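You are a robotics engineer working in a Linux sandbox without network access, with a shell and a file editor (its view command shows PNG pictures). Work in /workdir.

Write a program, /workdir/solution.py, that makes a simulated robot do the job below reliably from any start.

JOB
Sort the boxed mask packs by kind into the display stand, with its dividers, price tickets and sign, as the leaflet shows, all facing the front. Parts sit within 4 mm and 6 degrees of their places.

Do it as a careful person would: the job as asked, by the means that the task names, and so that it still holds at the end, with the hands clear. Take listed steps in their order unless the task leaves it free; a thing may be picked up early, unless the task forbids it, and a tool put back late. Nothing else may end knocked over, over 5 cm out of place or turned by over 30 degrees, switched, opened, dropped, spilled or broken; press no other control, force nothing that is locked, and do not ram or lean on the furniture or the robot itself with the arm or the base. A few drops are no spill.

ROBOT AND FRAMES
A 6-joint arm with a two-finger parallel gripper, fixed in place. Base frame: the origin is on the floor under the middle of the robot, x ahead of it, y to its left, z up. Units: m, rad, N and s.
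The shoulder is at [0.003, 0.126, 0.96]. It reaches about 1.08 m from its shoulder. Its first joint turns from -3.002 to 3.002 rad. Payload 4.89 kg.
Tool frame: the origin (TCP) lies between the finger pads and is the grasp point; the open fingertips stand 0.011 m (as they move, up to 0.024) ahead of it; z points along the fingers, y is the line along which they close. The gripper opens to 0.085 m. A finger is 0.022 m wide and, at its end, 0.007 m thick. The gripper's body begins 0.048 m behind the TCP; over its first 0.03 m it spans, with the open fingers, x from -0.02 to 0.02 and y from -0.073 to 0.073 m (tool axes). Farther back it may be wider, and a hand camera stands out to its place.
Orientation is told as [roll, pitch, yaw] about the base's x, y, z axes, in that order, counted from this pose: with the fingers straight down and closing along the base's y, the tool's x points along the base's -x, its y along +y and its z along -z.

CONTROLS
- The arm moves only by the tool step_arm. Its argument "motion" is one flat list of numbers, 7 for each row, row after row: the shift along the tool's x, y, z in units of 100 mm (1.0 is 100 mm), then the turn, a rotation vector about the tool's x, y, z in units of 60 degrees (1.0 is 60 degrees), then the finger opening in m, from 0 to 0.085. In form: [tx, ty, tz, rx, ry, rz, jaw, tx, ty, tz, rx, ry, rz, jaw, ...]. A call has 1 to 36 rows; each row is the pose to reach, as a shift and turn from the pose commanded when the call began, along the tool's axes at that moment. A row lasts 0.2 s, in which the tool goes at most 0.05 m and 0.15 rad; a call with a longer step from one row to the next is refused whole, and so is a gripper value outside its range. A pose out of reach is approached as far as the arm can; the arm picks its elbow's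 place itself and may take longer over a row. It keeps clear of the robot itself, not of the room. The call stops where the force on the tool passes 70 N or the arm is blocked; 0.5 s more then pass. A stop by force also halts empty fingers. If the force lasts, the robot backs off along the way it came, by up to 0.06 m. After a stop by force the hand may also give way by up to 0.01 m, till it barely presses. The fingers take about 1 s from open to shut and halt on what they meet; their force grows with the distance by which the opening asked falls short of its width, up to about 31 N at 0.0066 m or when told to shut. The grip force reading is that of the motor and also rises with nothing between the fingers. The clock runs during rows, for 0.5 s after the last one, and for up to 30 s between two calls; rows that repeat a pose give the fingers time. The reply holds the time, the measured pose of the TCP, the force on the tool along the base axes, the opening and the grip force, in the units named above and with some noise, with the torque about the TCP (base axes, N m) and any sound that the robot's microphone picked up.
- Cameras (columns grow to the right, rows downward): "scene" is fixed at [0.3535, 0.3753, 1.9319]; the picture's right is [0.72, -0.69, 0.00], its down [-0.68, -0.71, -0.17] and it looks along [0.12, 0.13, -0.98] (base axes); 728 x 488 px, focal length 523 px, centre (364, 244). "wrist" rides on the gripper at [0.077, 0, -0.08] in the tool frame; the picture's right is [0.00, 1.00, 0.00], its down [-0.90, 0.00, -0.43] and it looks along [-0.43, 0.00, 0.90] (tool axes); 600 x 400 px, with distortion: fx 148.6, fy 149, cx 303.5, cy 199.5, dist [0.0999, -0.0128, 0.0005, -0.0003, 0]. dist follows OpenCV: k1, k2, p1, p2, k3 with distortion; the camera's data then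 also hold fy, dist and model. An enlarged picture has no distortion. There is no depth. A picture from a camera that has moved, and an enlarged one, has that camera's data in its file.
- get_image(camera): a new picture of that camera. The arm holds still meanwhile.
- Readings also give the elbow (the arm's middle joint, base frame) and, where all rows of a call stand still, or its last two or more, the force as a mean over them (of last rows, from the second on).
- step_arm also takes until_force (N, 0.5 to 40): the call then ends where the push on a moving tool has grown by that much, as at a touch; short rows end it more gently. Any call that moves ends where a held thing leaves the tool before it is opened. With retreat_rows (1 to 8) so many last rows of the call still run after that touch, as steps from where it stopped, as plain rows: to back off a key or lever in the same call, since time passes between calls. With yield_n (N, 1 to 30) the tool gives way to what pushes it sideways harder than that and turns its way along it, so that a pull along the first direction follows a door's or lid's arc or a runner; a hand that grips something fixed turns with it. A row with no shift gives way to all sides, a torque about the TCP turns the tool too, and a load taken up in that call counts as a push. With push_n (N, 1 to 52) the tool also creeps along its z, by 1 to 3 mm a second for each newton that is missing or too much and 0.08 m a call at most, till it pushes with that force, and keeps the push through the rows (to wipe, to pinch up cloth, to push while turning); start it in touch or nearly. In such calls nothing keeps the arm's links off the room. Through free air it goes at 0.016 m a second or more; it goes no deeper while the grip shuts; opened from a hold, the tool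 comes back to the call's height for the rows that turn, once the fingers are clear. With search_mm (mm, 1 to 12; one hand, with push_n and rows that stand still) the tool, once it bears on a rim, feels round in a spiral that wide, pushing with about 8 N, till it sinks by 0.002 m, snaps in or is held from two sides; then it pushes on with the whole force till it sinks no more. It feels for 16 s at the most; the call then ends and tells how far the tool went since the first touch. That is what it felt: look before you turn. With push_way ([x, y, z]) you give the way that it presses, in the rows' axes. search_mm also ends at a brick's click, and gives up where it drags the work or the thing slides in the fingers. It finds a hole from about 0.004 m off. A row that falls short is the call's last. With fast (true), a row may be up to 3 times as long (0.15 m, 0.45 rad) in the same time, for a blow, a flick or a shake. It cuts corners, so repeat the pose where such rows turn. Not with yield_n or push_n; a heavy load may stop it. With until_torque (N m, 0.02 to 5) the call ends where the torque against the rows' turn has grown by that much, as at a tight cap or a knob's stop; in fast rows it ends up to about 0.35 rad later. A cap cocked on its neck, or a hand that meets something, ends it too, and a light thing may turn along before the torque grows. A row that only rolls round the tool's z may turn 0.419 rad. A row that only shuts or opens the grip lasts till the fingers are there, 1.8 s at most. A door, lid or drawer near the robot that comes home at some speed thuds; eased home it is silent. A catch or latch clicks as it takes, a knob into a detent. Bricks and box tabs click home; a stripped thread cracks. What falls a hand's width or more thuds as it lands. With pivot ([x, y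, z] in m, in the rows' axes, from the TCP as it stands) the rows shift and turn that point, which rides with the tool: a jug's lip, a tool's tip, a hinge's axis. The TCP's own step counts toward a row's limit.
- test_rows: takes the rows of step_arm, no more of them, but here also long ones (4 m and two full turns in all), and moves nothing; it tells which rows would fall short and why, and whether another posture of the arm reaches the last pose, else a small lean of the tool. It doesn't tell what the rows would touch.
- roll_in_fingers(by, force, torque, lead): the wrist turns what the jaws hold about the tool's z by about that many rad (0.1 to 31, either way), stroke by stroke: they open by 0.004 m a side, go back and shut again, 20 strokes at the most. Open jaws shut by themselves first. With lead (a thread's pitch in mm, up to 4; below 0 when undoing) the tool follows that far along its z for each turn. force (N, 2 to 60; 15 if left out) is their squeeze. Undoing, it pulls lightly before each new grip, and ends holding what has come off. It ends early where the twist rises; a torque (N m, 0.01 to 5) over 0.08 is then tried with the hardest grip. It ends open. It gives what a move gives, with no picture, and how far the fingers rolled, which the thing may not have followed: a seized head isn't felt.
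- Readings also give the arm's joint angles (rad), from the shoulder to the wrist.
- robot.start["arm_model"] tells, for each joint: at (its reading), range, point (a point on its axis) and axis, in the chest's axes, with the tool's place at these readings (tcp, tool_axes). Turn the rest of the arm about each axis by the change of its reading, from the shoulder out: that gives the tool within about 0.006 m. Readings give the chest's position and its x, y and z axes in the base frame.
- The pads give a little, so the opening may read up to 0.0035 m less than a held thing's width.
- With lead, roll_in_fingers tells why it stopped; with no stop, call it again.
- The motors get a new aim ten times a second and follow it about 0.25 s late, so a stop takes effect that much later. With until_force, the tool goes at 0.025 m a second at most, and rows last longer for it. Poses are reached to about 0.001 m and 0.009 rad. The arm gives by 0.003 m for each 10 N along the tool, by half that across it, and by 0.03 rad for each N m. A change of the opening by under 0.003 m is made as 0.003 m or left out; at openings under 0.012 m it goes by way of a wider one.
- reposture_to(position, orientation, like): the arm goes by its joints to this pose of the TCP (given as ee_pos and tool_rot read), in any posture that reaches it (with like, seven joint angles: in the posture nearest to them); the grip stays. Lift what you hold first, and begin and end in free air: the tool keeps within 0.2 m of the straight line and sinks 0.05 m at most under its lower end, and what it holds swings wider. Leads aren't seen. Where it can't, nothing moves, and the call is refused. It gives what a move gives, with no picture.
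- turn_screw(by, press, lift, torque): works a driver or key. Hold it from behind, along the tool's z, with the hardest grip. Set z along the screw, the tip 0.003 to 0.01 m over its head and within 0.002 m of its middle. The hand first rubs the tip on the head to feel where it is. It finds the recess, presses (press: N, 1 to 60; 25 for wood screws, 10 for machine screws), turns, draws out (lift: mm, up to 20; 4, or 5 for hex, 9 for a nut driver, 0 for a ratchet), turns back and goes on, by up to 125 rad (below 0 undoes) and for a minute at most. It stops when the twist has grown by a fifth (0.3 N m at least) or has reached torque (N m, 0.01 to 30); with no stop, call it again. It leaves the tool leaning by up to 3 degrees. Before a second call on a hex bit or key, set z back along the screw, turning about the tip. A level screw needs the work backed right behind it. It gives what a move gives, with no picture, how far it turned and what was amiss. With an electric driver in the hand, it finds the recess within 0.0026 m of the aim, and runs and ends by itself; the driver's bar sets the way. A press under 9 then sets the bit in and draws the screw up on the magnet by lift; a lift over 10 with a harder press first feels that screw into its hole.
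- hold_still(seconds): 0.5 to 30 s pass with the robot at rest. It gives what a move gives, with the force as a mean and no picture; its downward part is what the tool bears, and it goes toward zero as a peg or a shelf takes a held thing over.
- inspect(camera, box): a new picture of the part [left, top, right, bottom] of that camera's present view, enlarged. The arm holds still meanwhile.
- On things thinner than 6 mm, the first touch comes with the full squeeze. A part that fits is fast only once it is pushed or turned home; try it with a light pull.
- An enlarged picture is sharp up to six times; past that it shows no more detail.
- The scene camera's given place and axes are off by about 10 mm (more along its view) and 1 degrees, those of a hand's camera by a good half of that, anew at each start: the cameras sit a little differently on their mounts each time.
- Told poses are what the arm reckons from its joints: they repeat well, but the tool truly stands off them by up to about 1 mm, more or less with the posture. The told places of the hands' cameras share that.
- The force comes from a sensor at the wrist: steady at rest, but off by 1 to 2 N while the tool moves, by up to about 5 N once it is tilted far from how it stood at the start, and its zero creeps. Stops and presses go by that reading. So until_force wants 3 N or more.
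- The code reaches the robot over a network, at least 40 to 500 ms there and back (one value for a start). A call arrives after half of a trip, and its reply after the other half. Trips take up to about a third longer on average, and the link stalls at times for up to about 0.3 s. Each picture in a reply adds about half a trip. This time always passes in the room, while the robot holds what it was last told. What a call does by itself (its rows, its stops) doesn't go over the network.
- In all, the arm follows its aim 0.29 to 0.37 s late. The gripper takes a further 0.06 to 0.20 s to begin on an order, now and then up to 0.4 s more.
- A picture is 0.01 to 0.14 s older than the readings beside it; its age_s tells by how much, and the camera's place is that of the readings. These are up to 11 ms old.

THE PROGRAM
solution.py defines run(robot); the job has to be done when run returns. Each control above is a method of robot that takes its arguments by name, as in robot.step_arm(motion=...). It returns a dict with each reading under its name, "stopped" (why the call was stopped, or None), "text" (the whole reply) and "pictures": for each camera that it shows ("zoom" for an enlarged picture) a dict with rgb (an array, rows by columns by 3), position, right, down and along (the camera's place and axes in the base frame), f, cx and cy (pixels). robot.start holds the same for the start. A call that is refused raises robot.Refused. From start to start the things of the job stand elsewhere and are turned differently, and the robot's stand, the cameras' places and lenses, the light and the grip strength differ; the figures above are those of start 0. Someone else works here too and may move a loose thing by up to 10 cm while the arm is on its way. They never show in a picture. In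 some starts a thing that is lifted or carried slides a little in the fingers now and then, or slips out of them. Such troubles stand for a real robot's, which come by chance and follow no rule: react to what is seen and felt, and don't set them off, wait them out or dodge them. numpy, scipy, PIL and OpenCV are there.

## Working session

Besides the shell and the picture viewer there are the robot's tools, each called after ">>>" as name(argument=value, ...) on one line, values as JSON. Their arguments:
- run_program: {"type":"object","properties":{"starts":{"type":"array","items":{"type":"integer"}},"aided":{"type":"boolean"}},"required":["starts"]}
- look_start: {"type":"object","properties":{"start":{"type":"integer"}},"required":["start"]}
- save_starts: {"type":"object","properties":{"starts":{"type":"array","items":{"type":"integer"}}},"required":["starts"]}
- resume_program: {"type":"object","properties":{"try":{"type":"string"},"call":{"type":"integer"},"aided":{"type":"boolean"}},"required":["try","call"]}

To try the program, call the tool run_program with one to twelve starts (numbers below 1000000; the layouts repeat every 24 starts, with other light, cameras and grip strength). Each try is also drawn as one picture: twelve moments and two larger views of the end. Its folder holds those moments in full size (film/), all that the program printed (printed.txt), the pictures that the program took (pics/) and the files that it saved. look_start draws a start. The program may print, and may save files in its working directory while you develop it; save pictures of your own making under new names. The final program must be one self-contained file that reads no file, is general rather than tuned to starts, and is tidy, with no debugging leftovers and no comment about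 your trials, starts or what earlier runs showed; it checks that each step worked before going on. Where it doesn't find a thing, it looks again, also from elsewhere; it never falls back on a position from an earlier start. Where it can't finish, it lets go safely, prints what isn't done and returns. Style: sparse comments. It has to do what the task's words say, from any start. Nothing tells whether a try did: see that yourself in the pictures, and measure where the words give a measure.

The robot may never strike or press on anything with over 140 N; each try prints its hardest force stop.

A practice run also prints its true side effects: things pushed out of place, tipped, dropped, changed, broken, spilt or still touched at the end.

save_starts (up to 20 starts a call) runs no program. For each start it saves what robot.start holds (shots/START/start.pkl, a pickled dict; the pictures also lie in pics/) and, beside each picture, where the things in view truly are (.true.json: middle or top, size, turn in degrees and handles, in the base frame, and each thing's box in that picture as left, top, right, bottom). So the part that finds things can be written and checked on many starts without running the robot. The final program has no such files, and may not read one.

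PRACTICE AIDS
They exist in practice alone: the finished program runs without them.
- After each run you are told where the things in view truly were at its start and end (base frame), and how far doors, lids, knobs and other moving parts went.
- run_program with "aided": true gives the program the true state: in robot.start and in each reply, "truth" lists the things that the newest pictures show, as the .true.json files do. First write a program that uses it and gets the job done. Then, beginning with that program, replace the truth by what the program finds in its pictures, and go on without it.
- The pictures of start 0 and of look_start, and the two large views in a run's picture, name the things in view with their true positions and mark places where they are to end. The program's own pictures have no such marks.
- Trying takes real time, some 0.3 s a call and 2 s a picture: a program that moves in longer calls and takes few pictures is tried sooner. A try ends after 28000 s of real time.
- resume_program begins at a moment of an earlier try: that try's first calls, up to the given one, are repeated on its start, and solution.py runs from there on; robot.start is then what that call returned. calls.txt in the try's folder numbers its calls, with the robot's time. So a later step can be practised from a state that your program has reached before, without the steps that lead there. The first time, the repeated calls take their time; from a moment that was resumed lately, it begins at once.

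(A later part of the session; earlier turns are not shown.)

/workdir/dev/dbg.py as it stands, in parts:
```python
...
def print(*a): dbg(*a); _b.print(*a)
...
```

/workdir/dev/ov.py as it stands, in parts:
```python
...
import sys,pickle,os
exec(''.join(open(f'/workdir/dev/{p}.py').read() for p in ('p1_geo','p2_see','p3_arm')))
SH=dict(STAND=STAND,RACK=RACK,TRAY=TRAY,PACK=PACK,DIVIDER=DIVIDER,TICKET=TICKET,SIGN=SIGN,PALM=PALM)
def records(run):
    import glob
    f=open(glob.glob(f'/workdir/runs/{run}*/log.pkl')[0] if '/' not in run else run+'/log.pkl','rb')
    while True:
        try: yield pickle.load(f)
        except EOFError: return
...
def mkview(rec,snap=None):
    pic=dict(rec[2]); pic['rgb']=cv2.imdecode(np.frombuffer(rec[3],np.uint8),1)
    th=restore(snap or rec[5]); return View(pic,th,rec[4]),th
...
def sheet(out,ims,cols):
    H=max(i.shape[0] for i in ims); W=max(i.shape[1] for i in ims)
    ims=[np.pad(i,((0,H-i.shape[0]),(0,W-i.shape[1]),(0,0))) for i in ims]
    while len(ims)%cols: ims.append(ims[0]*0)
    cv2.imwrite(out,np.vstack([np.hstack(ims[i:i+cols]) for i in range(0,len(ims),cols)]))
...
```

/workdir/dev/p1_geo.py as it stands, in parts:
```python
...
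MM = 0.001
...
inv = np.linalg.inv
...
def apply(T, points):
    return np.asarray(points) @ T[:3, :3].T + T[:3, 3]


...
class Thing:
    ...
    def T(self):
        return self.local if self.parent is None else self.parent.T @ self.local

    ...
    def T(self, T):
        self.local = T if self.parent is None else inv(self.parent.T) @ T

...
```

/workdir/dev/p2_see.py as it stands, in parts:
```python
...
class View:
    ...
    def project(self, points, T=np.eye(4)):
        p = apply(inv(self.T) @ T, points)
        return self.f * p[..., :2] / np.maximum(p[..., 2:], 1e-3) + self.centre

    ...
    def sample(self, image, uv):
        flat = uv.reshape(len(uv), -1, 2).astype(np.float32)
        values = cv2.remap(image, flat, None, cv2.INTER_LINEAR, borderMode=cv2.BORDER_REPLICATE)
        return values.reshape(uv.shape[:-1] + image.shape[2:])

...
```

```bash
cd /workdir; for s in 1 3; do echo START $s; grep -v "sweep_colours\|Traceback\|File\|~~\|^    [a-z]" runs/014_start$s/dbg.txt | sed -n '/mount/,$p' | cut -c1-150 | sed 's/the force on the tool changed.*//'; done
```

```text
START 1
mount [ 0.5  5.2  6.9 -5.4  4.  -3.7] error [0.15 0.24 0.2  0.32 0.24 0.17]
[('pink', 0.249), ('pale', 0.01), ('kids', 0.31), ('pink', 0.269), ('pale', 0.345), ('pink', 0.267), ('kids', 0.055), ('cloth', 0.431), ('pale', 0.339
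['kids', 'pink', 'cloth', 'pale']
=== divider divider [-102.    3.    8.] grasp [ 0.  0. -1.] -1.0
   [v12 align rack2 f=231] 0.94 d=0.4 0.1 0.5 0.0 -0.1 0.0
grip 0.0027 [ 0.5 -0.3  0. ]
   [v13 align stand1 f=375] 0.98 d=-0.0 -0.0 0.1 -0.3 0.1 0.0 TRUE-EST 1.1 -1.0 -0.1 -0.4 tilt 0/0.3
   [v14 snap] d=-0.5 -0.1 -0.2 before:  TRUE-EST 0.0 -1.2 -0.7 0.5 tilt 1/0.4
   [v14 align divider7 f=743] 1.00 d=-0.4 0.1 1.5 -0.0 -0.2 0.1 TRUE-EST 0.0 -1.4 -2.4 0.4 tilt 1/0.2
   [v14 align stand1 f=743] 0.82 d=0.2 0.4 0.3 0.1 0.0 -0.0 TRUE-EST 1.0 -0.7 -0.3 -0.4 tilt 0/0.1
seated [ 0.5  0.   2.2 -0.1 -0.2  0.2] [ 0.4 -0.4  2.3]
   [v15 align stand1 f=354] 0.97 d=0.0 -0.6 0.3 -0.3 -0.0 -0.0 TRUE-EST 1.1 -0.8 -0.3 -0.4 tilt 0/0.3
   [v15 align divider7 f=354] 0.86 d=0.1 0.0 -0.5 -0.1 0.1 0.1 TRUE-EST -0.3 -1.5 -0.2 -0.5 tilt 0/0.4
=== divider divider [0. 3. 8.] grasp [ 0.  0. -1.] -1.0
   [v16 align rack2 f=311] 0.98 d=-0.3 0.2 1.1 0.0 -0.0 0.0
grip 0.0027 [ 0.3 -0.4 -0.2]
   [v17 align stand1 f=372] 0.98 d=-0.0 0.4 0.1 -0.3 -0.0 0.0 TRUE-EST 1.1 -1.2 -0.1 -0.4 tilt 0/0.3
   [v18 snap] d=0.1 0.1 -0.3 before:  TRUE-EST -0.3 -0.6 -1.2 -0.3 tilt 1/0.5
   [v18 align divider5 f=742] 1.00 d=-0.3 0.1 1.2 -0.1 -0.4 0.1 TRUE-EST 0.4 -0.8 -2.4 -0.3 tilt 1/0.2
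   [v18 align stand1 f=742] 0.82 d=0.1 0.1 0.2 0.1 0.0 0.0 TRUE-EST 1.0 -0.7 -0.2 -0.4 tilt 0/0.1
   <call 45 t=135.8 F=[0.1, 0.0, 0.8] stopped in row 26: 
   HELD t=135.8 w=0.0027 z=0.037  TRUE-EST -0.4 -0.8 -29.8 -0.4 tilt 0/0.4
seated [ 1.1 -0.2 29.   0.1 -0.3 -0.1] [0.1 0.  0.8]
   HELD t=137.7 w=0.0027 z=0.101  TRUE-EST -0.1 -0.9 -29.6 -0.4 tilt 0/0.3
   HELD t=139.2 w=0.0027 z=0.101  TRUE-EST -0.8 -0.8 -29.0 -0.4 tilt 1/0.4
   [v19 snap] d=-1.9 2.4 -9.5 before:  TRUE-EST -0.8 -1.1 -28.9 -0.3 tilt 1/0.5
   [v19 align divider5 f=742] 0.19 d=0.4 0.4 0.3 0.4 0.1 -0.0 TRUE-EST -11.3 -1.3 -28.3 -0.4 tilt 1/8.9
   [v19 align stand1 f=742] 0.91 d=-0.6 -0.1 0.2 0.1 0.1 0.0 TRUE-EST 1.4 -0.5 -0.2 -0.5 tilt 0/0.2
   <call 49 t=146.2 F=[0.3, 0.5, 0.8] stopped in row 26: 
   HELD t=146.2 w=0.0027 z=0.037  TRUE-EST -0.3 -1.5 -29.6 0.1 tilt 0/0.4
seated [ 1.1  0.  28.9 -0.1 -0.3  0.4] [0.3 0.5 0.8]
   HELD t=148.1 w=0.0027 z=0.101  TRUE-EST -0.6 -1.8 -28.8 0.1 tilt 0/0.3
   HELD t=149.6 w=0.0027 z=0.101  TRUE-EST -0.3 -1.4 -29.3 -0.4 tilt 0/0.3
   [v20 snap] d=-1.9 2.4 -9.5 before:  TRUE-EST -0.5 -1.1 -29.4 -0.3 tilt 0/0.2
   [v20 align divider5 f=734] 0.18 d=0.4 0.5 0.1 0.4 0.1 0.0 TRUE-EST -11.1 -1.4 -28.7 -0.4 tilt 0/9.6
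   [v20 align stand1 f=734] 0.73 d=-0.2 0.3 0.3 0.1 0.1 -0.0 TRUE-EST 1.6 -0.8 -0.2 -0.4 tilt 0/0.1
   <call 53 t=156.5 F=[0.0, 0.1, 1.6] stopped in row 26: 
   HELD t=156.5 w=0.0027 z=0.037  TRUE-EST -1.1 -1.0 -29.7 -0.4 tilt 0/0.4
seated [ 0.9  0.  29.  -0.  -0.3 -0.1] [0.  0.1 1.6]
   HELD t=158.4 w=0.0027 z=0.101  TRUE-EST -0.9 -1.3 -29.6 -0.4 tilt 0/0.3
   HELD t=159.9 w=0.0027 z=0.102  TRUE-EST -0.5 -1.0 -29.4 -0.3 tilt 1/0.3
   [v21 snap] d=-1.9 2.4 -9.5 before:  TRUE-EST -0.2 -1.1 -29.0 -0.3 tilt 1/0.4
   [v21 align divider5 f=734] 0.18 d=0.4 0.3 -0.1 0.4 0.4 0.0 TRUE-EST -10.9 -1.2 -28.2 -0.4 tilt 1/8.9
   [v21 align stand1 f=734] 0.78 d=0.8 -0.2 0.1 0.1 -0.0 -0.0 TRUE-EST 1.1 -0.6 -0.1 -0.4 tilt 0/0.1
   <call 57 t=166.8 F=[0.4, 0.0, 0.7] stopped in row 26: 
   HELD t=166.8 w=0.0027 z=0.037  TRUE-EST -0.0 -0.9 -29.2 -0.3 tilt 0/0.4
seated [ 0.7 -0.1 28.6  0.1 -0.3 -0.1] [0.4 0.  0.7]
   HELD t=168.7 w=0.0027 z=0.102  TRUE-EST -0.3 -1.1 -29.1 -0.3 tilt 0/0.3
a divider won't go in
<run_path>.Trouble: a divider won't go in

real 177s cpu 24s calls 58 views 21 robot time 168.7
START 3
mount [  1.5  -1.9  -2.2  -0.3 -17.9  -7.8] error [0.18 0.26 0.21 0.36 0.25 0.2 ]
[('kids', 0.056), ('cloth', 0.357), ('pale', 0.309), ('cloth', 0.033), ('kids', 0.366), ('cloth', 0.637), ('pink', 0.181), ('pale', 0.011), ('kids', 0
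['kids', 'pink', 'cloth', 'pale']
=== divider divider [-102.    3.    8.] grasp [ 0.  0. -1.] -1.0
   [v12 align rack2 f=257] 0.95 d=0.6 0.4 1.0 0.0 0.1 0.1
grip 0.003 [ 0.  -0.7  0.4]
   [v13 align stand1 f=374] 0.93 d=-0.4 -0.7 0.5 -0.2 0.1 0.2 TRUE-EST 1.5 -0.9 -0.5 -0.2 tilt 0/0.2
   [v14 snap] d=-0.5 -0.1 -0.4 before:  TRUE-EST 0.2 -0.2 -0.8 -0.1 tilt 0/0.1
   [v14 align divider5 f=734] 0.98 d=0.1 0.6 0.1 0.3 -0.3 -0.1 TRUE-EST -0.2 -0.5 -1.1 0.1 tilt 0/0.8
   [v14 align stand1 f=734] 0.66 d=-1.1 0.1 0.3 0.1 0.1 -0.1 TRUE-EST 2.5 -0.5 -0.3 -0.1 tilt 0/0.1
seated [-0.4 -1.6  1.5 -0.3 -0.1 -0. ] [ 2.1 -3.5  3.3]
   [v15 align stand1 f=352] 0.97 d=1.4 -0.2 0.3 -0.2 0.0 -0.0 TRUE-EST 1.2 -0.8 -0.3 -0.1 tilt 0/0.2
   [v15 align divider5 f=352] 1.00 d=-0.5 -0.1 -0.5 -0.1 0.1 -0.4 TRUE-EST -1.2 -0.7 -0.2 0.3 tilt 0/0.3
=== divider divider [0. 3. 8.] grasp [ 0.  0. -1.] -1.0
   [v16 align rack2 f=200] 0.97 d=-0.3 0.3 0.6 0.1 0.3 -0.0
grip 0.003 [ 0.5 -0.6  0.5]
   [v17 align stand1 f=371] 0.91 d=-0.0 0.5 0.2 -0.1 0.1 0.0 TRUE-EST 1.1 -1.2 -0.2 -0.1 tilt 0/0.2
   [v18 snap] d=-0.2 0.1 -0.5 before:  TRUE-EST -0.5 -0.4 -1.3 0.1 tilt 0/0.2
   [v18 align divider6 f=734] 0.98 d=0.0 0.6 -0.0 0.3 -0.3 -0.0 TRUE-EST -0.7 -0.6 -1.3 0.1 tilt 0/0.6
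   [v18 align stand1 f=734] 0.98 d=-0.2 0.1 0.6 0.1 0.1 -0.0 TRUE-EST 1.3 -0.8 -0.6 -0.1 tilt 0/0.2
seated [ 0.5 -0.3  1.  -0.  -0.2  0.3] [-0.2 -0.2  2.6]
   [v19 align stand1 f=354] 0.96 d=0.2 -0.1 0.4 -0.1 -0.0 -0.0 TRUE-EST 1.3 -1.2 -0.4 -0.1 tilt 0/0.1
   [v19 align divider6 f=354] 1.00 d=-0.6 0.0 0.1 0.0 0.2 0.1 TRUE-EST -0.9 -1.4 -1.0 -0.2 tilt 0/0.4
=== divider divider [102.   3.   8.] grasp [ 0.  0. -1.] -1.0
   [v20 align rack2 f=231] 0.93 d=0.0 0.3 0.6 0.0 0.0 -0.0
grip 0.003 [-0.2 -0.4  0.2]
   [v21 align stand1 f=376] 0.94 d=-0.4 0.0 0.5 -0.2 -0.0 0.0 TRUE-EST 1.6 -1.3 -0.5 -0.1 tilt 0/0.2
   [v22 snap] d=-0.6 -0.2 -0.3 before:  TRUE-EST 0.1 -0.1 -0.6 -0.4 tilt 0/0.1
   [v22 align divider7 f=734] 0.98 d=0.1 0.5 -0.2 0.3 -0.2 -0.1 TRUE-EST -0.5 -0.3 -0.7 -0.3 tilt 0/0.6
   [v22 align stand1 f=734] 0.57 d=-1.6 0.4 0.5 0.1 0.1 0.0 TRUE-EST 3.1 -1.2 -0.5 -0.1 tilt 0/0.2
seated [-0.5 -2.2  1.3 -0.4  0.  -0.4] [ 4.2 -5.2  3. ]
   [v23 align stand1 f=352] 0.98 d=1.8 0.3 0.5 -0.1 -0.0 -0.0 TRUE-EST 1.3 -1.9 -0.5 -0.1 tilt 0/0.1
   [v23 align divider7 f=352] 1.00 d=-0.6 -0.2 -0.7 -0.2 0.2 -0.5 TRUE-EST -1.4 -1.3 -0.3 0.4 tilt 0/0.4
=== pack cloth [-153.  -35.    8.] grasp [ 0.  0. -1.] -1.0
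   [v24 align tray3 f=262] 0.99 d=0.0 -0.2 0.3 0.2 0.2 0.0
   [v24 align pack11 f=262] 1.00 d=0.1 0.2 0.0 0.1 -0.1 0.1 TRUE-EST -0.6 -0.2 -0.9 0.6 tilt 0/0.4
grip 0.0178 [ 0.2 -0.1  0.7]
   [v25 align stand1 f=403] 0.92 d=-0.6 -1.1 -0.3 0.1 0.3 -0.0 TRUE-EST 1.4 -0.6 0.3 -0.1 tilt 0/0.3
   [v26 snap] d=0.4 -0.5 2.9 before:  TRUE-EST -0.0 -1.0 0.1 -0.1 tilt 0/0.5
   [v26 align pack11 f=680] 0.78 d=0.1 -0.6 1.2 -0.3 -0.4 -0.0 TRUE-EST 3.8 -0.8 -1.7 -0.1 tilt 0/3.0
   [v26 align stand1 f=680] 0.87 d=1.2 0.1 -0.2 0.1 0.2 0.0 TRUE-EST 0.4 -0.7 0.3 -0.1 tilt 0/0.2
   <call 72 t=175.4 F=[0.2, -0.8, -0.4] stopped in row 11: 
   HELD t=175.4 w=0.0181 z=0.084  TRUE-EST 5.0 -0.9 -1.4 -0.1 tilt 5/0.3
seated [-0.9 -0.9 75.5 -0.3 -0.  -0. ] [ 0.2 -0.8 -0.4]
   HELD t=176.5 w=0.0181 z=0.107  TRUE-EST 4.8 -0.5 -1.0 -0.1 tilt 5/0.3
   HELD t=177.7 w=0.0181 z=0.107  TRUE-EST 5.1 -1.0 -0.8 0.0 tilt 5/0.5
   [v27 snap] d=3.6 0.4 3.6 before:  TRUE-EST 5.8 -0.7 -1.0 -0.1 tilt 5/0.5
   [v27 align pack11 f=624] 0.77 d=0.5 0.4 0.5 0.2 -0.5 0.1 TRUE-EST 13.4 -0.9 -0.6 -0.1 tilt 5/3.5
   [v27 align stand1 f=624] 0.95 d=-0.5 -0.1 -0.5 -0.1 0.2 -0.0 TRUE-EST 1.0 -0.8 0.5 -0.1 tilt 0/0.2
   <call 76 t=180.9 F=[0.3, 0.0, -0.2] stopped in row 12: 
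   HELD t=180.9 w=0.0178 z=0.082  TRUE-EST 14.6 -0.4 -0.2 -0.1 tilt 10/0.3
seated [-0.1  0.1 73.6 -0.1 -0.4  0. ] [ 0.3  0.  -0.2]
   HELD t=182.3 w=0.0178 z=0.107  TRUE-EST 14.4 -0.6 0.1 -0.1 tilt 10/0.2
   HELD t=183.4 w=0.0178 z=0.106  TRUE-EST 14.8 -1.0 -0.8 -0.1 tilt 10/0.4
   [v28 snap] d=2.7 -0.2 3.8 before:  TRUE-EST 14.2 -1.0 -0.8 -0.2 tilt 10/0.4
   [v28 align pack11 f=585] 0.65 d=-0.3 0.2 -0.1 0.1 0.1 0.0 TRUE-EST 21.1 -1.1 0.2 -0.2 tilt 10/4.2
   [v28 align stand1 f=585] 0.92 d=0.4 0.1 -0.3 -0.1 0.2 -0.0 TRUE-EST 0.6 -0.9 0.3 -0.1 tilt 0/0.2
   <call 80 t=186.7 F=[-0.7, -0.1, -0.1] stopped in row 13: 
   HELD t=186.7 w=0.0178 z=0.080  TRUE-EST 22.0 -0.4 1.7 -0.0 tilt 15/0.1
seated [-0.3  0.7 71.6  0.2 -0.1 -0. ] [-0.7 -0.1 -0.1]
   HELD t=188.0 w=0.0178 z=0.107  TRUE-EST 21.7 -0.8 1.7 -0.1 tilt 16/0.2
   HELD t=189.2 w=0.0178 z=0.107  TRUE-EST 22.0 -0.8 1.7 -0.0 tilt 15/0.4
   [v29 snap] d=2.8 -0.1 2.9 before:  TRUE-EST 22.3 -1.2 1.7 -0.1 tilt 15/0.4
   [v29 align pack11 f=528] 0.63 d=0.5 0.1 -1.1 0.1 0.1 0.1 TRUE-EST 27.5 -1.2 4.1 -0.2 tilt 15/3.5
   [v29 align stand1 f=528] 0.97 d=-0.1 0.2 -0.4 -0.1 0.1 -0.0 TRUE-EST 0.8 -1.1 0.4 -0.0 tilt 0/0.2
   <call 84 t=192.6 F=[-1.5, 0.1, 0.2] stopped in row 13: 
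   HELD t=192.6 w=0.0178 z=0.077  TRUE-EST 27.9 -0.9 4.4 0.4 tilt 19/0.5
seated [-1.6 -0.4 69.2 -0.2  0.2 -0.4] [-1.5  0.1  0.2]
   HELD t=193.9 w=0.0178 z=0.107  TRUE-EST 27.8 -1.7 4.3 0.4 tilt 19/0.3
a pack won't go in
<run_path>.Trouble: a pack won't go in

real 218s cpu 25s calls 85 views 29 robot time 193.9
```

```bash
cd /workdir; python dev/ov.py 014_start3 tmp/a.png 3 0.8 26r 26b 26 27r 29r 14r 14b 14 22; for s in 2 4; do echo START $s; grep -v "sweep_colours\|Traceback\|File\|~~\|^    [a-z]" runs/014_start$s/dbg.txt | sed -n '/mount/,$p' | grep "===\|snap\|align pack\|align divider\|seated" | cut -c1-130 | sed 's/the force on the tool changed.*//' | tail -n +14 | head -34; done
```

```text
START 2
seated [-0.3  0.7  0.7  0.3 -0.2  0. ] [ 0.  -0.4  0.6]
   [v23 align divider7 f=354] 0.94 d=-1.1 0.2 -0.9 -0.1 0.3 -0.1 TRUE-EST 1.4 -1.0 0.3 -0.4 tilt 0/0.6
=== pack cloth [-153.  -35.    8.] grasp [-0.43  0.   -0.9 ] 0.9
   [v24 align pack13 f=341] 0.82 d=0.8 -0.1 0.1 -0.1 -0.1 -0.0 TRUE-EST 0.0 1.7 -0.7 -0.6 tilt 0/0.1
   [v26 snap] d=-0.6 -0.5 0.1 before:  TRUE-EST -0.6 1.8 -0.4 -0.6 tilt 0/0.3
   [v26 align pack13 f=318] 0.99 d=-0.5 0.3 -1.5 0.2 -0.7 -0.0 TRUE-EST 0.8 1.8 0.6 -0.6 tilt 0/0.7
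seated [-0.  -0.4  0.2 -0.1 -0.  -0.4] [ 0.4 -1.   1.4]
   [v27 align pack13 f=277] 0.99 d=-0.7 1.8 0.2 0.8 0.5 -0.4 TRUE-EST 0.6 0.2 -1.2 -0.0 tilt 0/1.1
=== pack cloth [-153.    3.   30.] grasp [ 0.  0. -1.] -1.0
   [v28 align pack11 f=306] 0.92 d=-0.1 -0.1 -0.0 -0.1 -0.0 -0.1 TRUE-EST 0.8 0.8 -0.3 179.4 tilt 0/0.3
   [v30 snap] d=0.7 -0.6 4.4 before:  TRUE-EST 0.8 1.0 0.4 179.7 tilt 0/0.4
   [v30 align pack11 f=664] 0.75 d=0.6 -0.5 -2.7 -0.2 0.1 0.1 TRUE-EST 5.4 1.2 2.8 179.6 tilt 0/4.6
seated [-0.1 -0.2 67.1 -0.   0.   0. ] [ 0.  -0.4  0.7]
   [v31 snap] d=-1.3 1.0 -5.8 before:  TRUE-EST 7.3 1.4 3.2 179.4 tilt 7/0.3
   [v31 align pack11 f=589] 0.94 d=0.3 0.4 -0.3 0.2 -0.2 -0.1 TRUE-EST -0.1 1.2 4.0 179.5 tilt 7/5.8
seated [ 0.3  1.2 -0.3  0.3 -0.   0.1] [ 0.1 -0.2  0.4]
   [v32 align pack11 f=263] 0.87 d=0.1 0.2 -0.1 0.1 -0.1 0.3 TRUE-EST 0.2 1.3 -0.1 -179.8 tilt 0/0.2
=== pack cloth [-153.   41.   52.] grasp [ 0.  0. -1.] -1.0
   [v33 align pack9 f=322] 1.00 d=-0.1 0.2 0.1 0.0 -0.1 -0.0 TRUE-EST 0.6 0.6 -0.2 -0.7 tilt 0/0.2
   [v35 snap] d=-0.1 -0.5 2.5 before:  TRUE-EST 0.0 1.1 0.5 -0.5 tilt 1/0.6
   [v35 align pack9 f=664] 0.74 d=0.2 0.2 0.4 0.1 -0.3 0.0 TRUE-EST 2.8 1.0 -0.3 -0.5 tilt 1/2.7
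seated [-0.  -0.1 65.1  0.1 -0.2 -0.1] [ 0.1 -0.3  0.5]
   [v36 snap] d=-0.5 0.7 -4.0 before:  TRUE-EST 4.5 0.9 0.1 -0.5 tilt 5/0.1
   [v36 align pack9 f=617] 0.83 d=0.1 -0.4 0.5 -0.3 -0.2 0.1 TRUE-EST -0.0 1.0 0.2 -0.6 tilt 5/4.2
seated [-0.8  0.3 -0.1  0.2  0.2 -0. ] [ 0.1 -0.3  0.7]
   [v37 align pack9 f=232] 0.96 d=-0.1 0.3 -0.4 0.1 -0.1 -0.0 TRUE-EST 0.2 1.1 0.4 -0.5 tilt 0/0.2
=== pack kids [-51. -35.   8.] grasp [ 0.  0. -1.] -1.0
   [v38 align pack8 f=345] 1.00 d=0.1 0.3 0.1 0.1 -0.1 0.0 TRUE-EST -0.7 -1.2 -0.3 179.3 tilt 0/0.2
   [v40 snap] d=-0.2 -0.1 0.3 before:  TRUE-EST 0.2 1.2 0.6 179.3 tilt 0/0.2
   [v40 align pack8 f=672] 1.00 d=0.4 -0.1 -0.4 -0.1 -0.1 0.1 TRUE-EST -0.0 1.1 0.9 179.2 tilt 0/0.3
seated [ 0.8  0.4  0.3  0.1 -0.1 -0.2] [-0.3  0.3  0.9]
   [v41 align pack8 f=284] 0.98 d=-0.1 0.4 -0.0 0.2 0.0 -0.1 TRUE-EST 1.3 0.8 -0.6 179.6 tilt 0/0.1
=== pack kids [-51.   3.  30.] grasp [-0.15  0.   -0.99] -1.0
   [v42 align pack12 f=434] 0.98 d=0.3 -0.0 -0.0 -0.0 0.1 -0.2 TRUE-EST -0.3 0.7 -0.4 -0.5 tilt 0/0.2
START 4
seated [ 0.8 -1.   1.4 -0.3 -0.4 -0.4] [0.5 0.  2.6]
   [v23 align divider7 f=354] 0.81 d=0.1 -0.0 -0.3 -0.1 0.2 -0.4 TRUE-EST 0.2 -1.4 -0.3 0.5 tilt 0/0.5
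=== pack cloth [-153.  -35.    8.] grasp [ 0.  0. -1.] -1.0
   [v24 align pack13 f=343] 0.82 d=-0.4 0.0 -0.0 -0.0 0.1 0.1 TRUE-EST 1.7 -0.7 -0.1 0.4 tilt 0/0.2
   [v26 snap] d=0.6 -0.5 3.1 before:  TRUE-EST 1.3 -0.5 0.7 0.5 tilt 0/0.1
   [v26 align pack13 f=664] 0.80 d=0.4 -0.1 -1.5 -0.1 0.1 0.0 TRUE-EST 4.7 -0.5 2.0 0.5 tilt 0/3.3
seated [-0.8 -0.5 71.6 -0.   0.3  0.1] [ 0.6 -0.1 -0.5]
   [v27 snap] d=3.1 0.4 2.6 before:  TRUE-EST 6.7 -0.4 2.5 -0.0 tilt 7/0.2
   [v27 align pack13 f=606] 0.78 d=-0.1 0.2 1.6 0.1 -0.2 0.1 TRUE-EST 12.8 -0.5 2.0 -0.1 tilt 7/2.3
seated [-0.   0.9 70.2 -0.  -0.1 -0.2] [0.  0.1 0.7]
   [v28 snap] d=2.2 -0.1 2.8 before:  TRUE-EST 14.0 0.3 2.8 -0.7 tilt 10/0.3
   [v28 align pack13 f=574] 0.79 d=0.3 0.0 -0.6 -0.0 -0.0 -0.0 TRUE-EST 18.7 0.2 4.2 -0.7 tilt 10/3.0
seated [-0.7 -0.  67.6 -0.1  0.3  0.2] [-0.1  0.5  1.1]
   [v29 snap] d=2.2 -0.1 2.5 before:  TRUE-EST 19.8 -0.3 4.2 -0.1 tilt 14/0.6
   [v29 align pack13 f=540] 0.68 d=0.4 0.1 -1.3 0.1 -0.2 -0.0 TRUE-EST 24.2 -0.3 6.5 -0.1 tilt 14/2.9
seated [-0.2  0.5 65.6 -0.2 -0.1 -0.3] [-0.6 -0.1  2.3]
```

View /workdir/tmp/a.png

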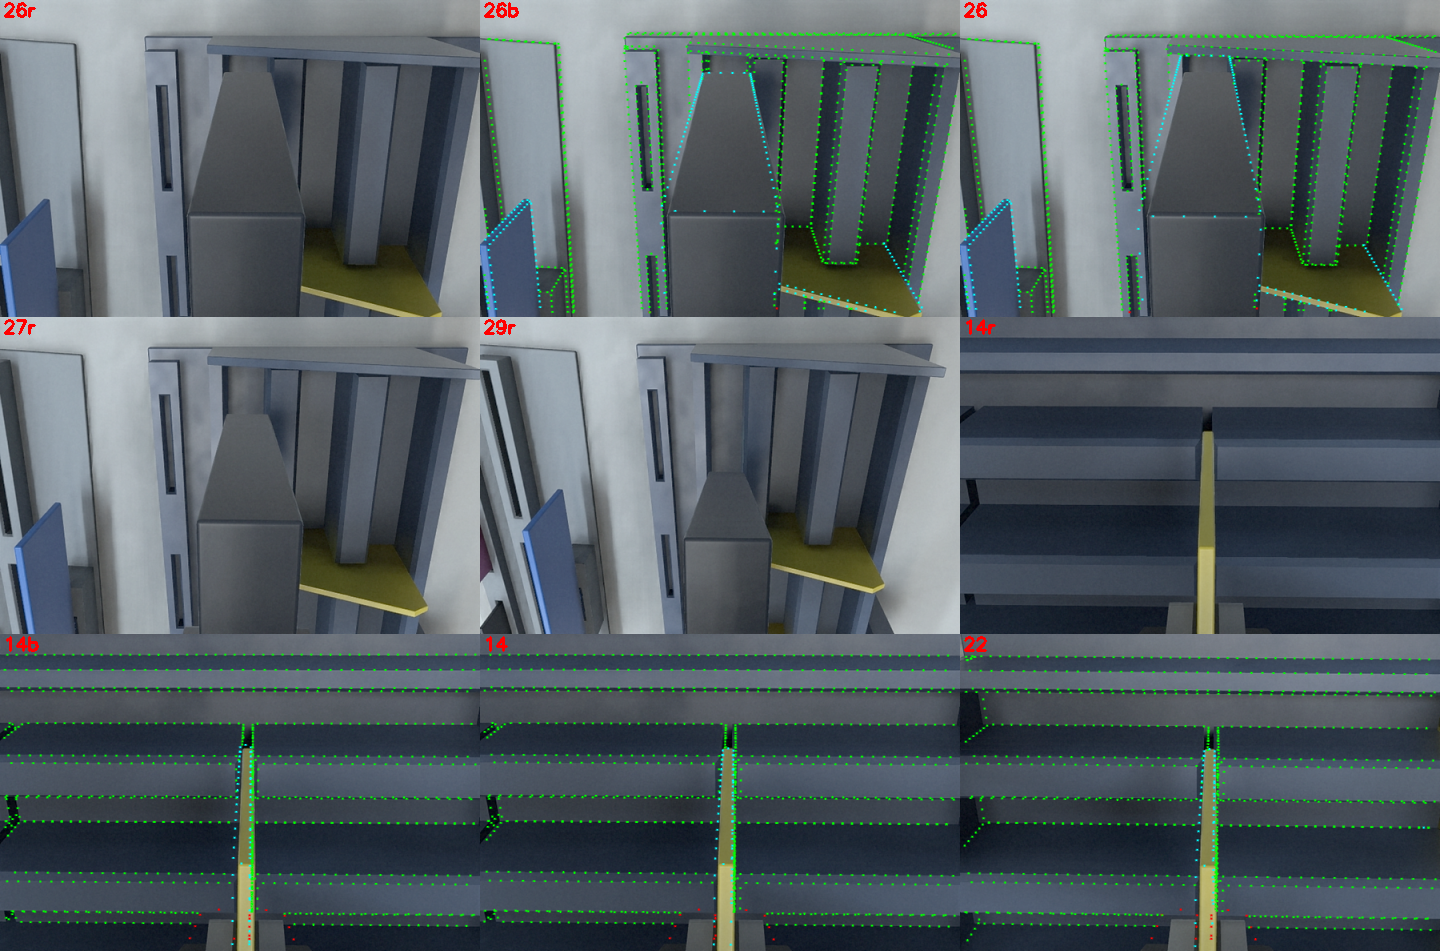

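```bash
cd /workdir; cat > dev/t_prof.py <<'E'
import sys; a=sys.argv[1:]; sys.argv=['x']; sys.path.insert(0,'/workdir/dev')
from ov import *
import matplotlib; matplotlib.use('Agg'); import matplotlib.pyplot as plt
items=[]
for run in a:
    V={}
    for r in records(run):
        if r[0]=='view': V[r[1]]=r
        if r[0]=='snap':
            v,th=mkview(V[r[1]],r[-2]); p=th[r[2][0]]
            if p.name!='pack': continue
            s=np.sign(apply(inv(p.T),v.T[:3,3])[0]); 
            path=np.r_[[(s*x,0,135) for x in np.arange(25,46.8,.1)],[(s*46.8,0,z) for z in np.arange(135,-200,-.2)]]
            uv=v.project(path*MM,p.T); rows=np.arange(int(uv[0,1]),max(int(uv[-1,1]),0),-1)
            P=np.stack([np.interp(-rows,-uv[:,1],path[:,i]) for i in range(3)],1)
            G=P[:,None]+np.linspace(-6,6,30)[:,None]*(0,1,0)
            prof=v.sample(v.rgb.astype(np.float32),v.project(G*MM,p.T)).mean(1)
            items.append((f'{run[-1]} v{r[1]}',rows,prof,v.project(np.array([(s*46.8,0,135),(s*46.8,0,0)])*MM,p.T)[:,1]))
fig,ax=plt.subplots(4,3,figsize=(15,10))
for (n,rows,prof,vv),x in zip(items,ax.ravel()):
    for c in range(3): x.plot(rows,prof[:,c],'rgb'[c],lw=.8)
    for q in vv: x.axvline(q,color='k',lw=.5)
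    x.set_title(n); x.invert_xaxis(); x.set_ylim(prof[:80].min()-15,prof[:80].max()+35)
plt.tight_layout(); plt.savefig('/workdir/tmp/a.png',dpi=90)
E
python dev/t_prof.py 014_start2 014_start3 2>&1 | tail -3; python - <<'E'
import sys; sys.argv=['x']; sys.path.insert(0,'/workdir/dev')
from ov import *
for run in ('012','014_start1'):
    print(run,[(r[1],r[4]['time_s'],r[4]['gripper_width'],round(r[4]['ee_pos'][2]-.74,3)) for r in records(run) if r[0]=='call' and r[2]=='step_arm' and 24<r[1]<54])
E
grep -h "^\[('" runs/014_start*/dbg.txt
```

```text
    import matplotlib; matplotlib.use('Agg'); import matplotlib.pyplot as plt
    ^^^^^^^^^^^^^^^^^
ModuleNotFoundError: No module named 'matplotlib'
012 [(25, 78.9, 0.0148, 0.108), (26, 81.0, 0.0027, 0.108), (27, 85.1, 0.0027, 0.31), (28, 90.4, 0.0027, 0.309), (30, 94.5, 0.0027, 0.2), (32, 97.7, 0.0027, 0.19), (33, 99.6, 0.0109, 0.19), (34, 101.5, 0.0109, 0.235), (36, 108.4, 0.0148, 0.159), (38, 112.8, 0.0148, 0.109), (39, 114.9, 0.0027, 0.109), (40, 119.0, 0.0027, 0.311), (41, 123.9, 0.0027, 0.312), (43, 128.0, 0.0027, 0.196), (45, 131.3, 0.0027, 0.187), (46, 133.2, 0.0109, 0.187), (47, 135.3, 0.0109, 0.235), (49, 142.0, 0.0148, 0.16), (51, 146.4, 0.0148, 0.108), (52, 148.6, 0.0027, 0.108), (53, 150.7, 0.0, 0.192)]
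014_start1 [(25, 77.2, 0.0148, 0.088), (26, 79.3, 0.0027, 0.088), (27, 82.5, 0.0027, 0.29), (28, 87.0, 0.0027, 0.291), (30, 90.4, 0.0027, 0.182), (32, 98.7, 0.0027, 0.09), (33, 100.6, 0.0109, 0.088), (34, 103.5, 0.0109, 0.234), (36, 110.2, 0.0148, 0.161), (38, 115.3, 0.0148, 0.088), (39, 117.5, 0.0027, 0.088), (40, 120.6, 0.0027, 0.291), (41, 125.5, 0.0027, 0.289), (43, 128.9, 0.0027, 0.182), (45, 135.8, 0.0027, 0.116), (46, 137.7, 0.0027, 0.18), (47, 139.2, 0.0027, 0.179), (49, 146.2, 0.0027, 0.116), (50, 148.1, 0.0027, 0.18), (51, 149.6, 0.0027, 0.18), (53, 156.5, 0.0027, 0.116)]
[('pink', 0.249), ('pale', 0.01), ('kids', 0.31), ('pink', 0.269), ('pale', 0.345), ('pink', 0.267), ('kids', 0.055), ('cloth', 0.431), ('pale', 0.339), ('cloth', 0.023), ('kids', 0.382), ('cloth', 0.657)]
[('kids', 0.039), ('cloth', 0.302), ('pale', 0.234), ('cloth', 0.053), ('kids', 0.324), ('cloth', 0.571), ('pink', 0.153), ('pale', 0.019), ('kids', 0.256), ('pink', 0.195), ('pale', 0.233), ('pink', 0.195)]
[('kids', 0.056), ('cloth', 0.357), ('pale', 0.309), ('cloth', 0.033), ('kids', 0.366), ('cloth', 0.637), ('pink', 0.181), ('pale', 0.011), ('kids', 0.288), ('pink', 0.243), ('pale', 0.322), ('pink', 0.249)]
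[('kids', 0.044), ('cloth', 0.285), ('pale', 0.208), ('cloth', 0.065), ('kids', 0.297), ('cloth', 0.51), ('pink', 0.124), ('pale', 0.017), ('kids', 0.251), ('pink', 0.168), ('pale', 0.194), ('pink', 0.171)]
```

View /workdir/tmp/a.png

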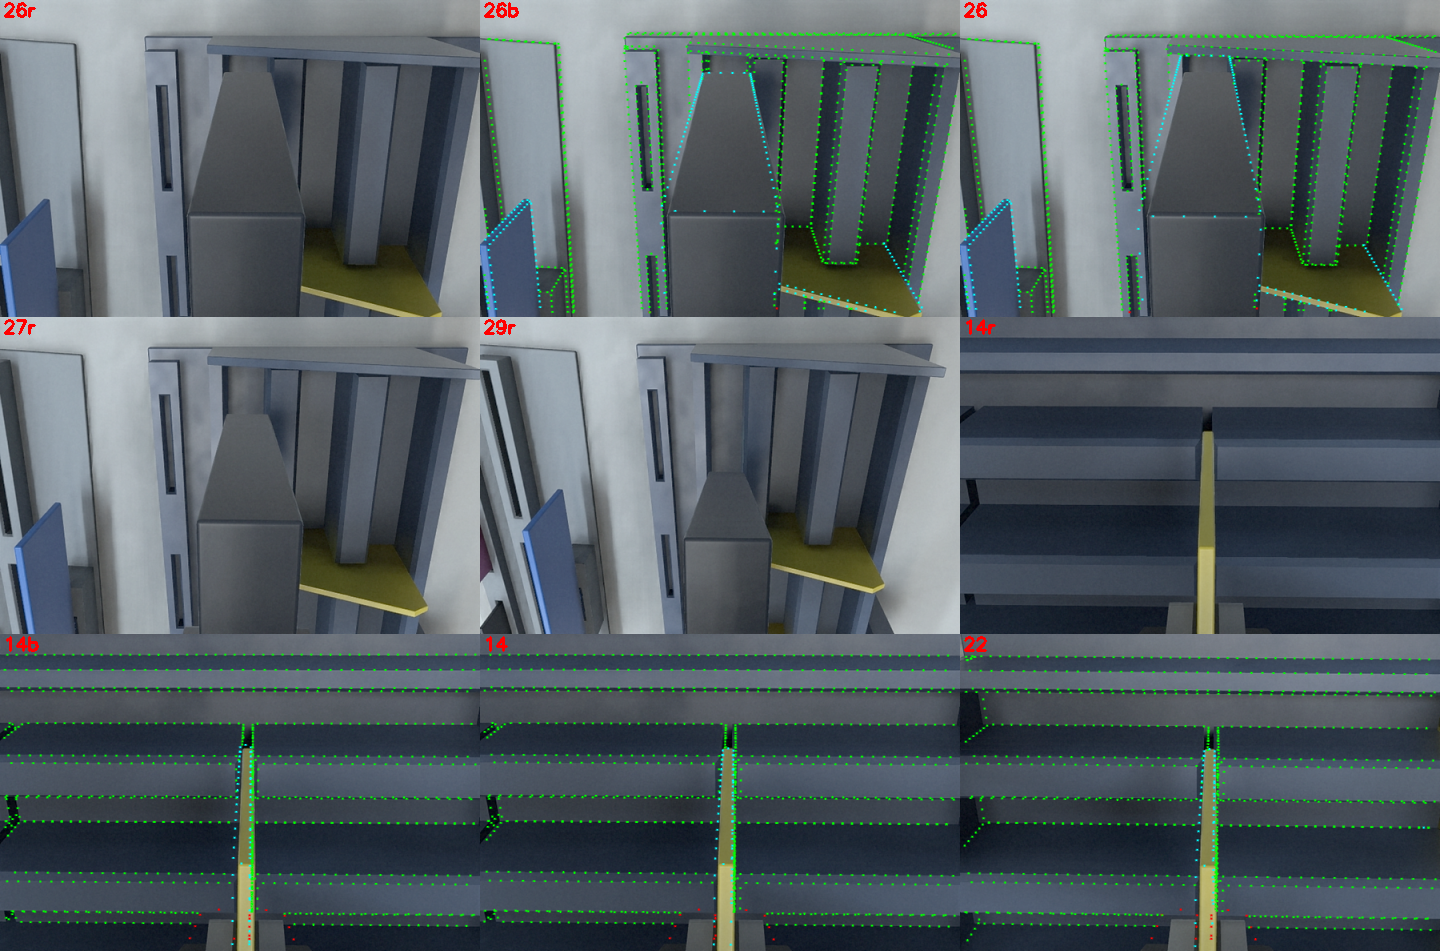

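```bash
cd /workdir; python - <<'E'
s=open('dev/t_prof.py').read()
s=s.replace("import matplotlib; matplotlib.use('Agg'); import matplotlib.pyplot as plt\n","")
s=s[:s.index('fig,ax')]+'''
ims=[]
for n,rows,prof,vv in items[:12]:
    im=np.full((220,420,3),255,np.uint8); lo=np.median(prof[:150])-22
    for c in range(3): cv2.polylines(im,[np.c_[rows[0]-rows,219-(prof[:,c]-lo)*4].astype(np.int32)*(4,1)//(3,1)],False,[(0,0,255),(0,160,0),(255,0,0)][c])
    for q in vv: cv2.line(im,(int((rows[0]-q)*4/3),0),(int((rows[0]-q)*4/3),220),(0,0,0))
    cv2.putText(im,n+f' lo={lo:.0f}',(3,16),0,0.5,(0,0,0)); im[-1]=0; im[:,-1]=128; ims.append(im)
sheet('/workdir/tmp/a.png',ims,3)
'''
open('dev/t_prof.py','w').write(s)
E
python dev/t_prof.py 014_start2 014_start3 2>&1 | tail -3;  python dev/ov.py 014_start2 tmp/b.png 2 1.1 11r 3r 24r 38r
```

```text
(no output)
```

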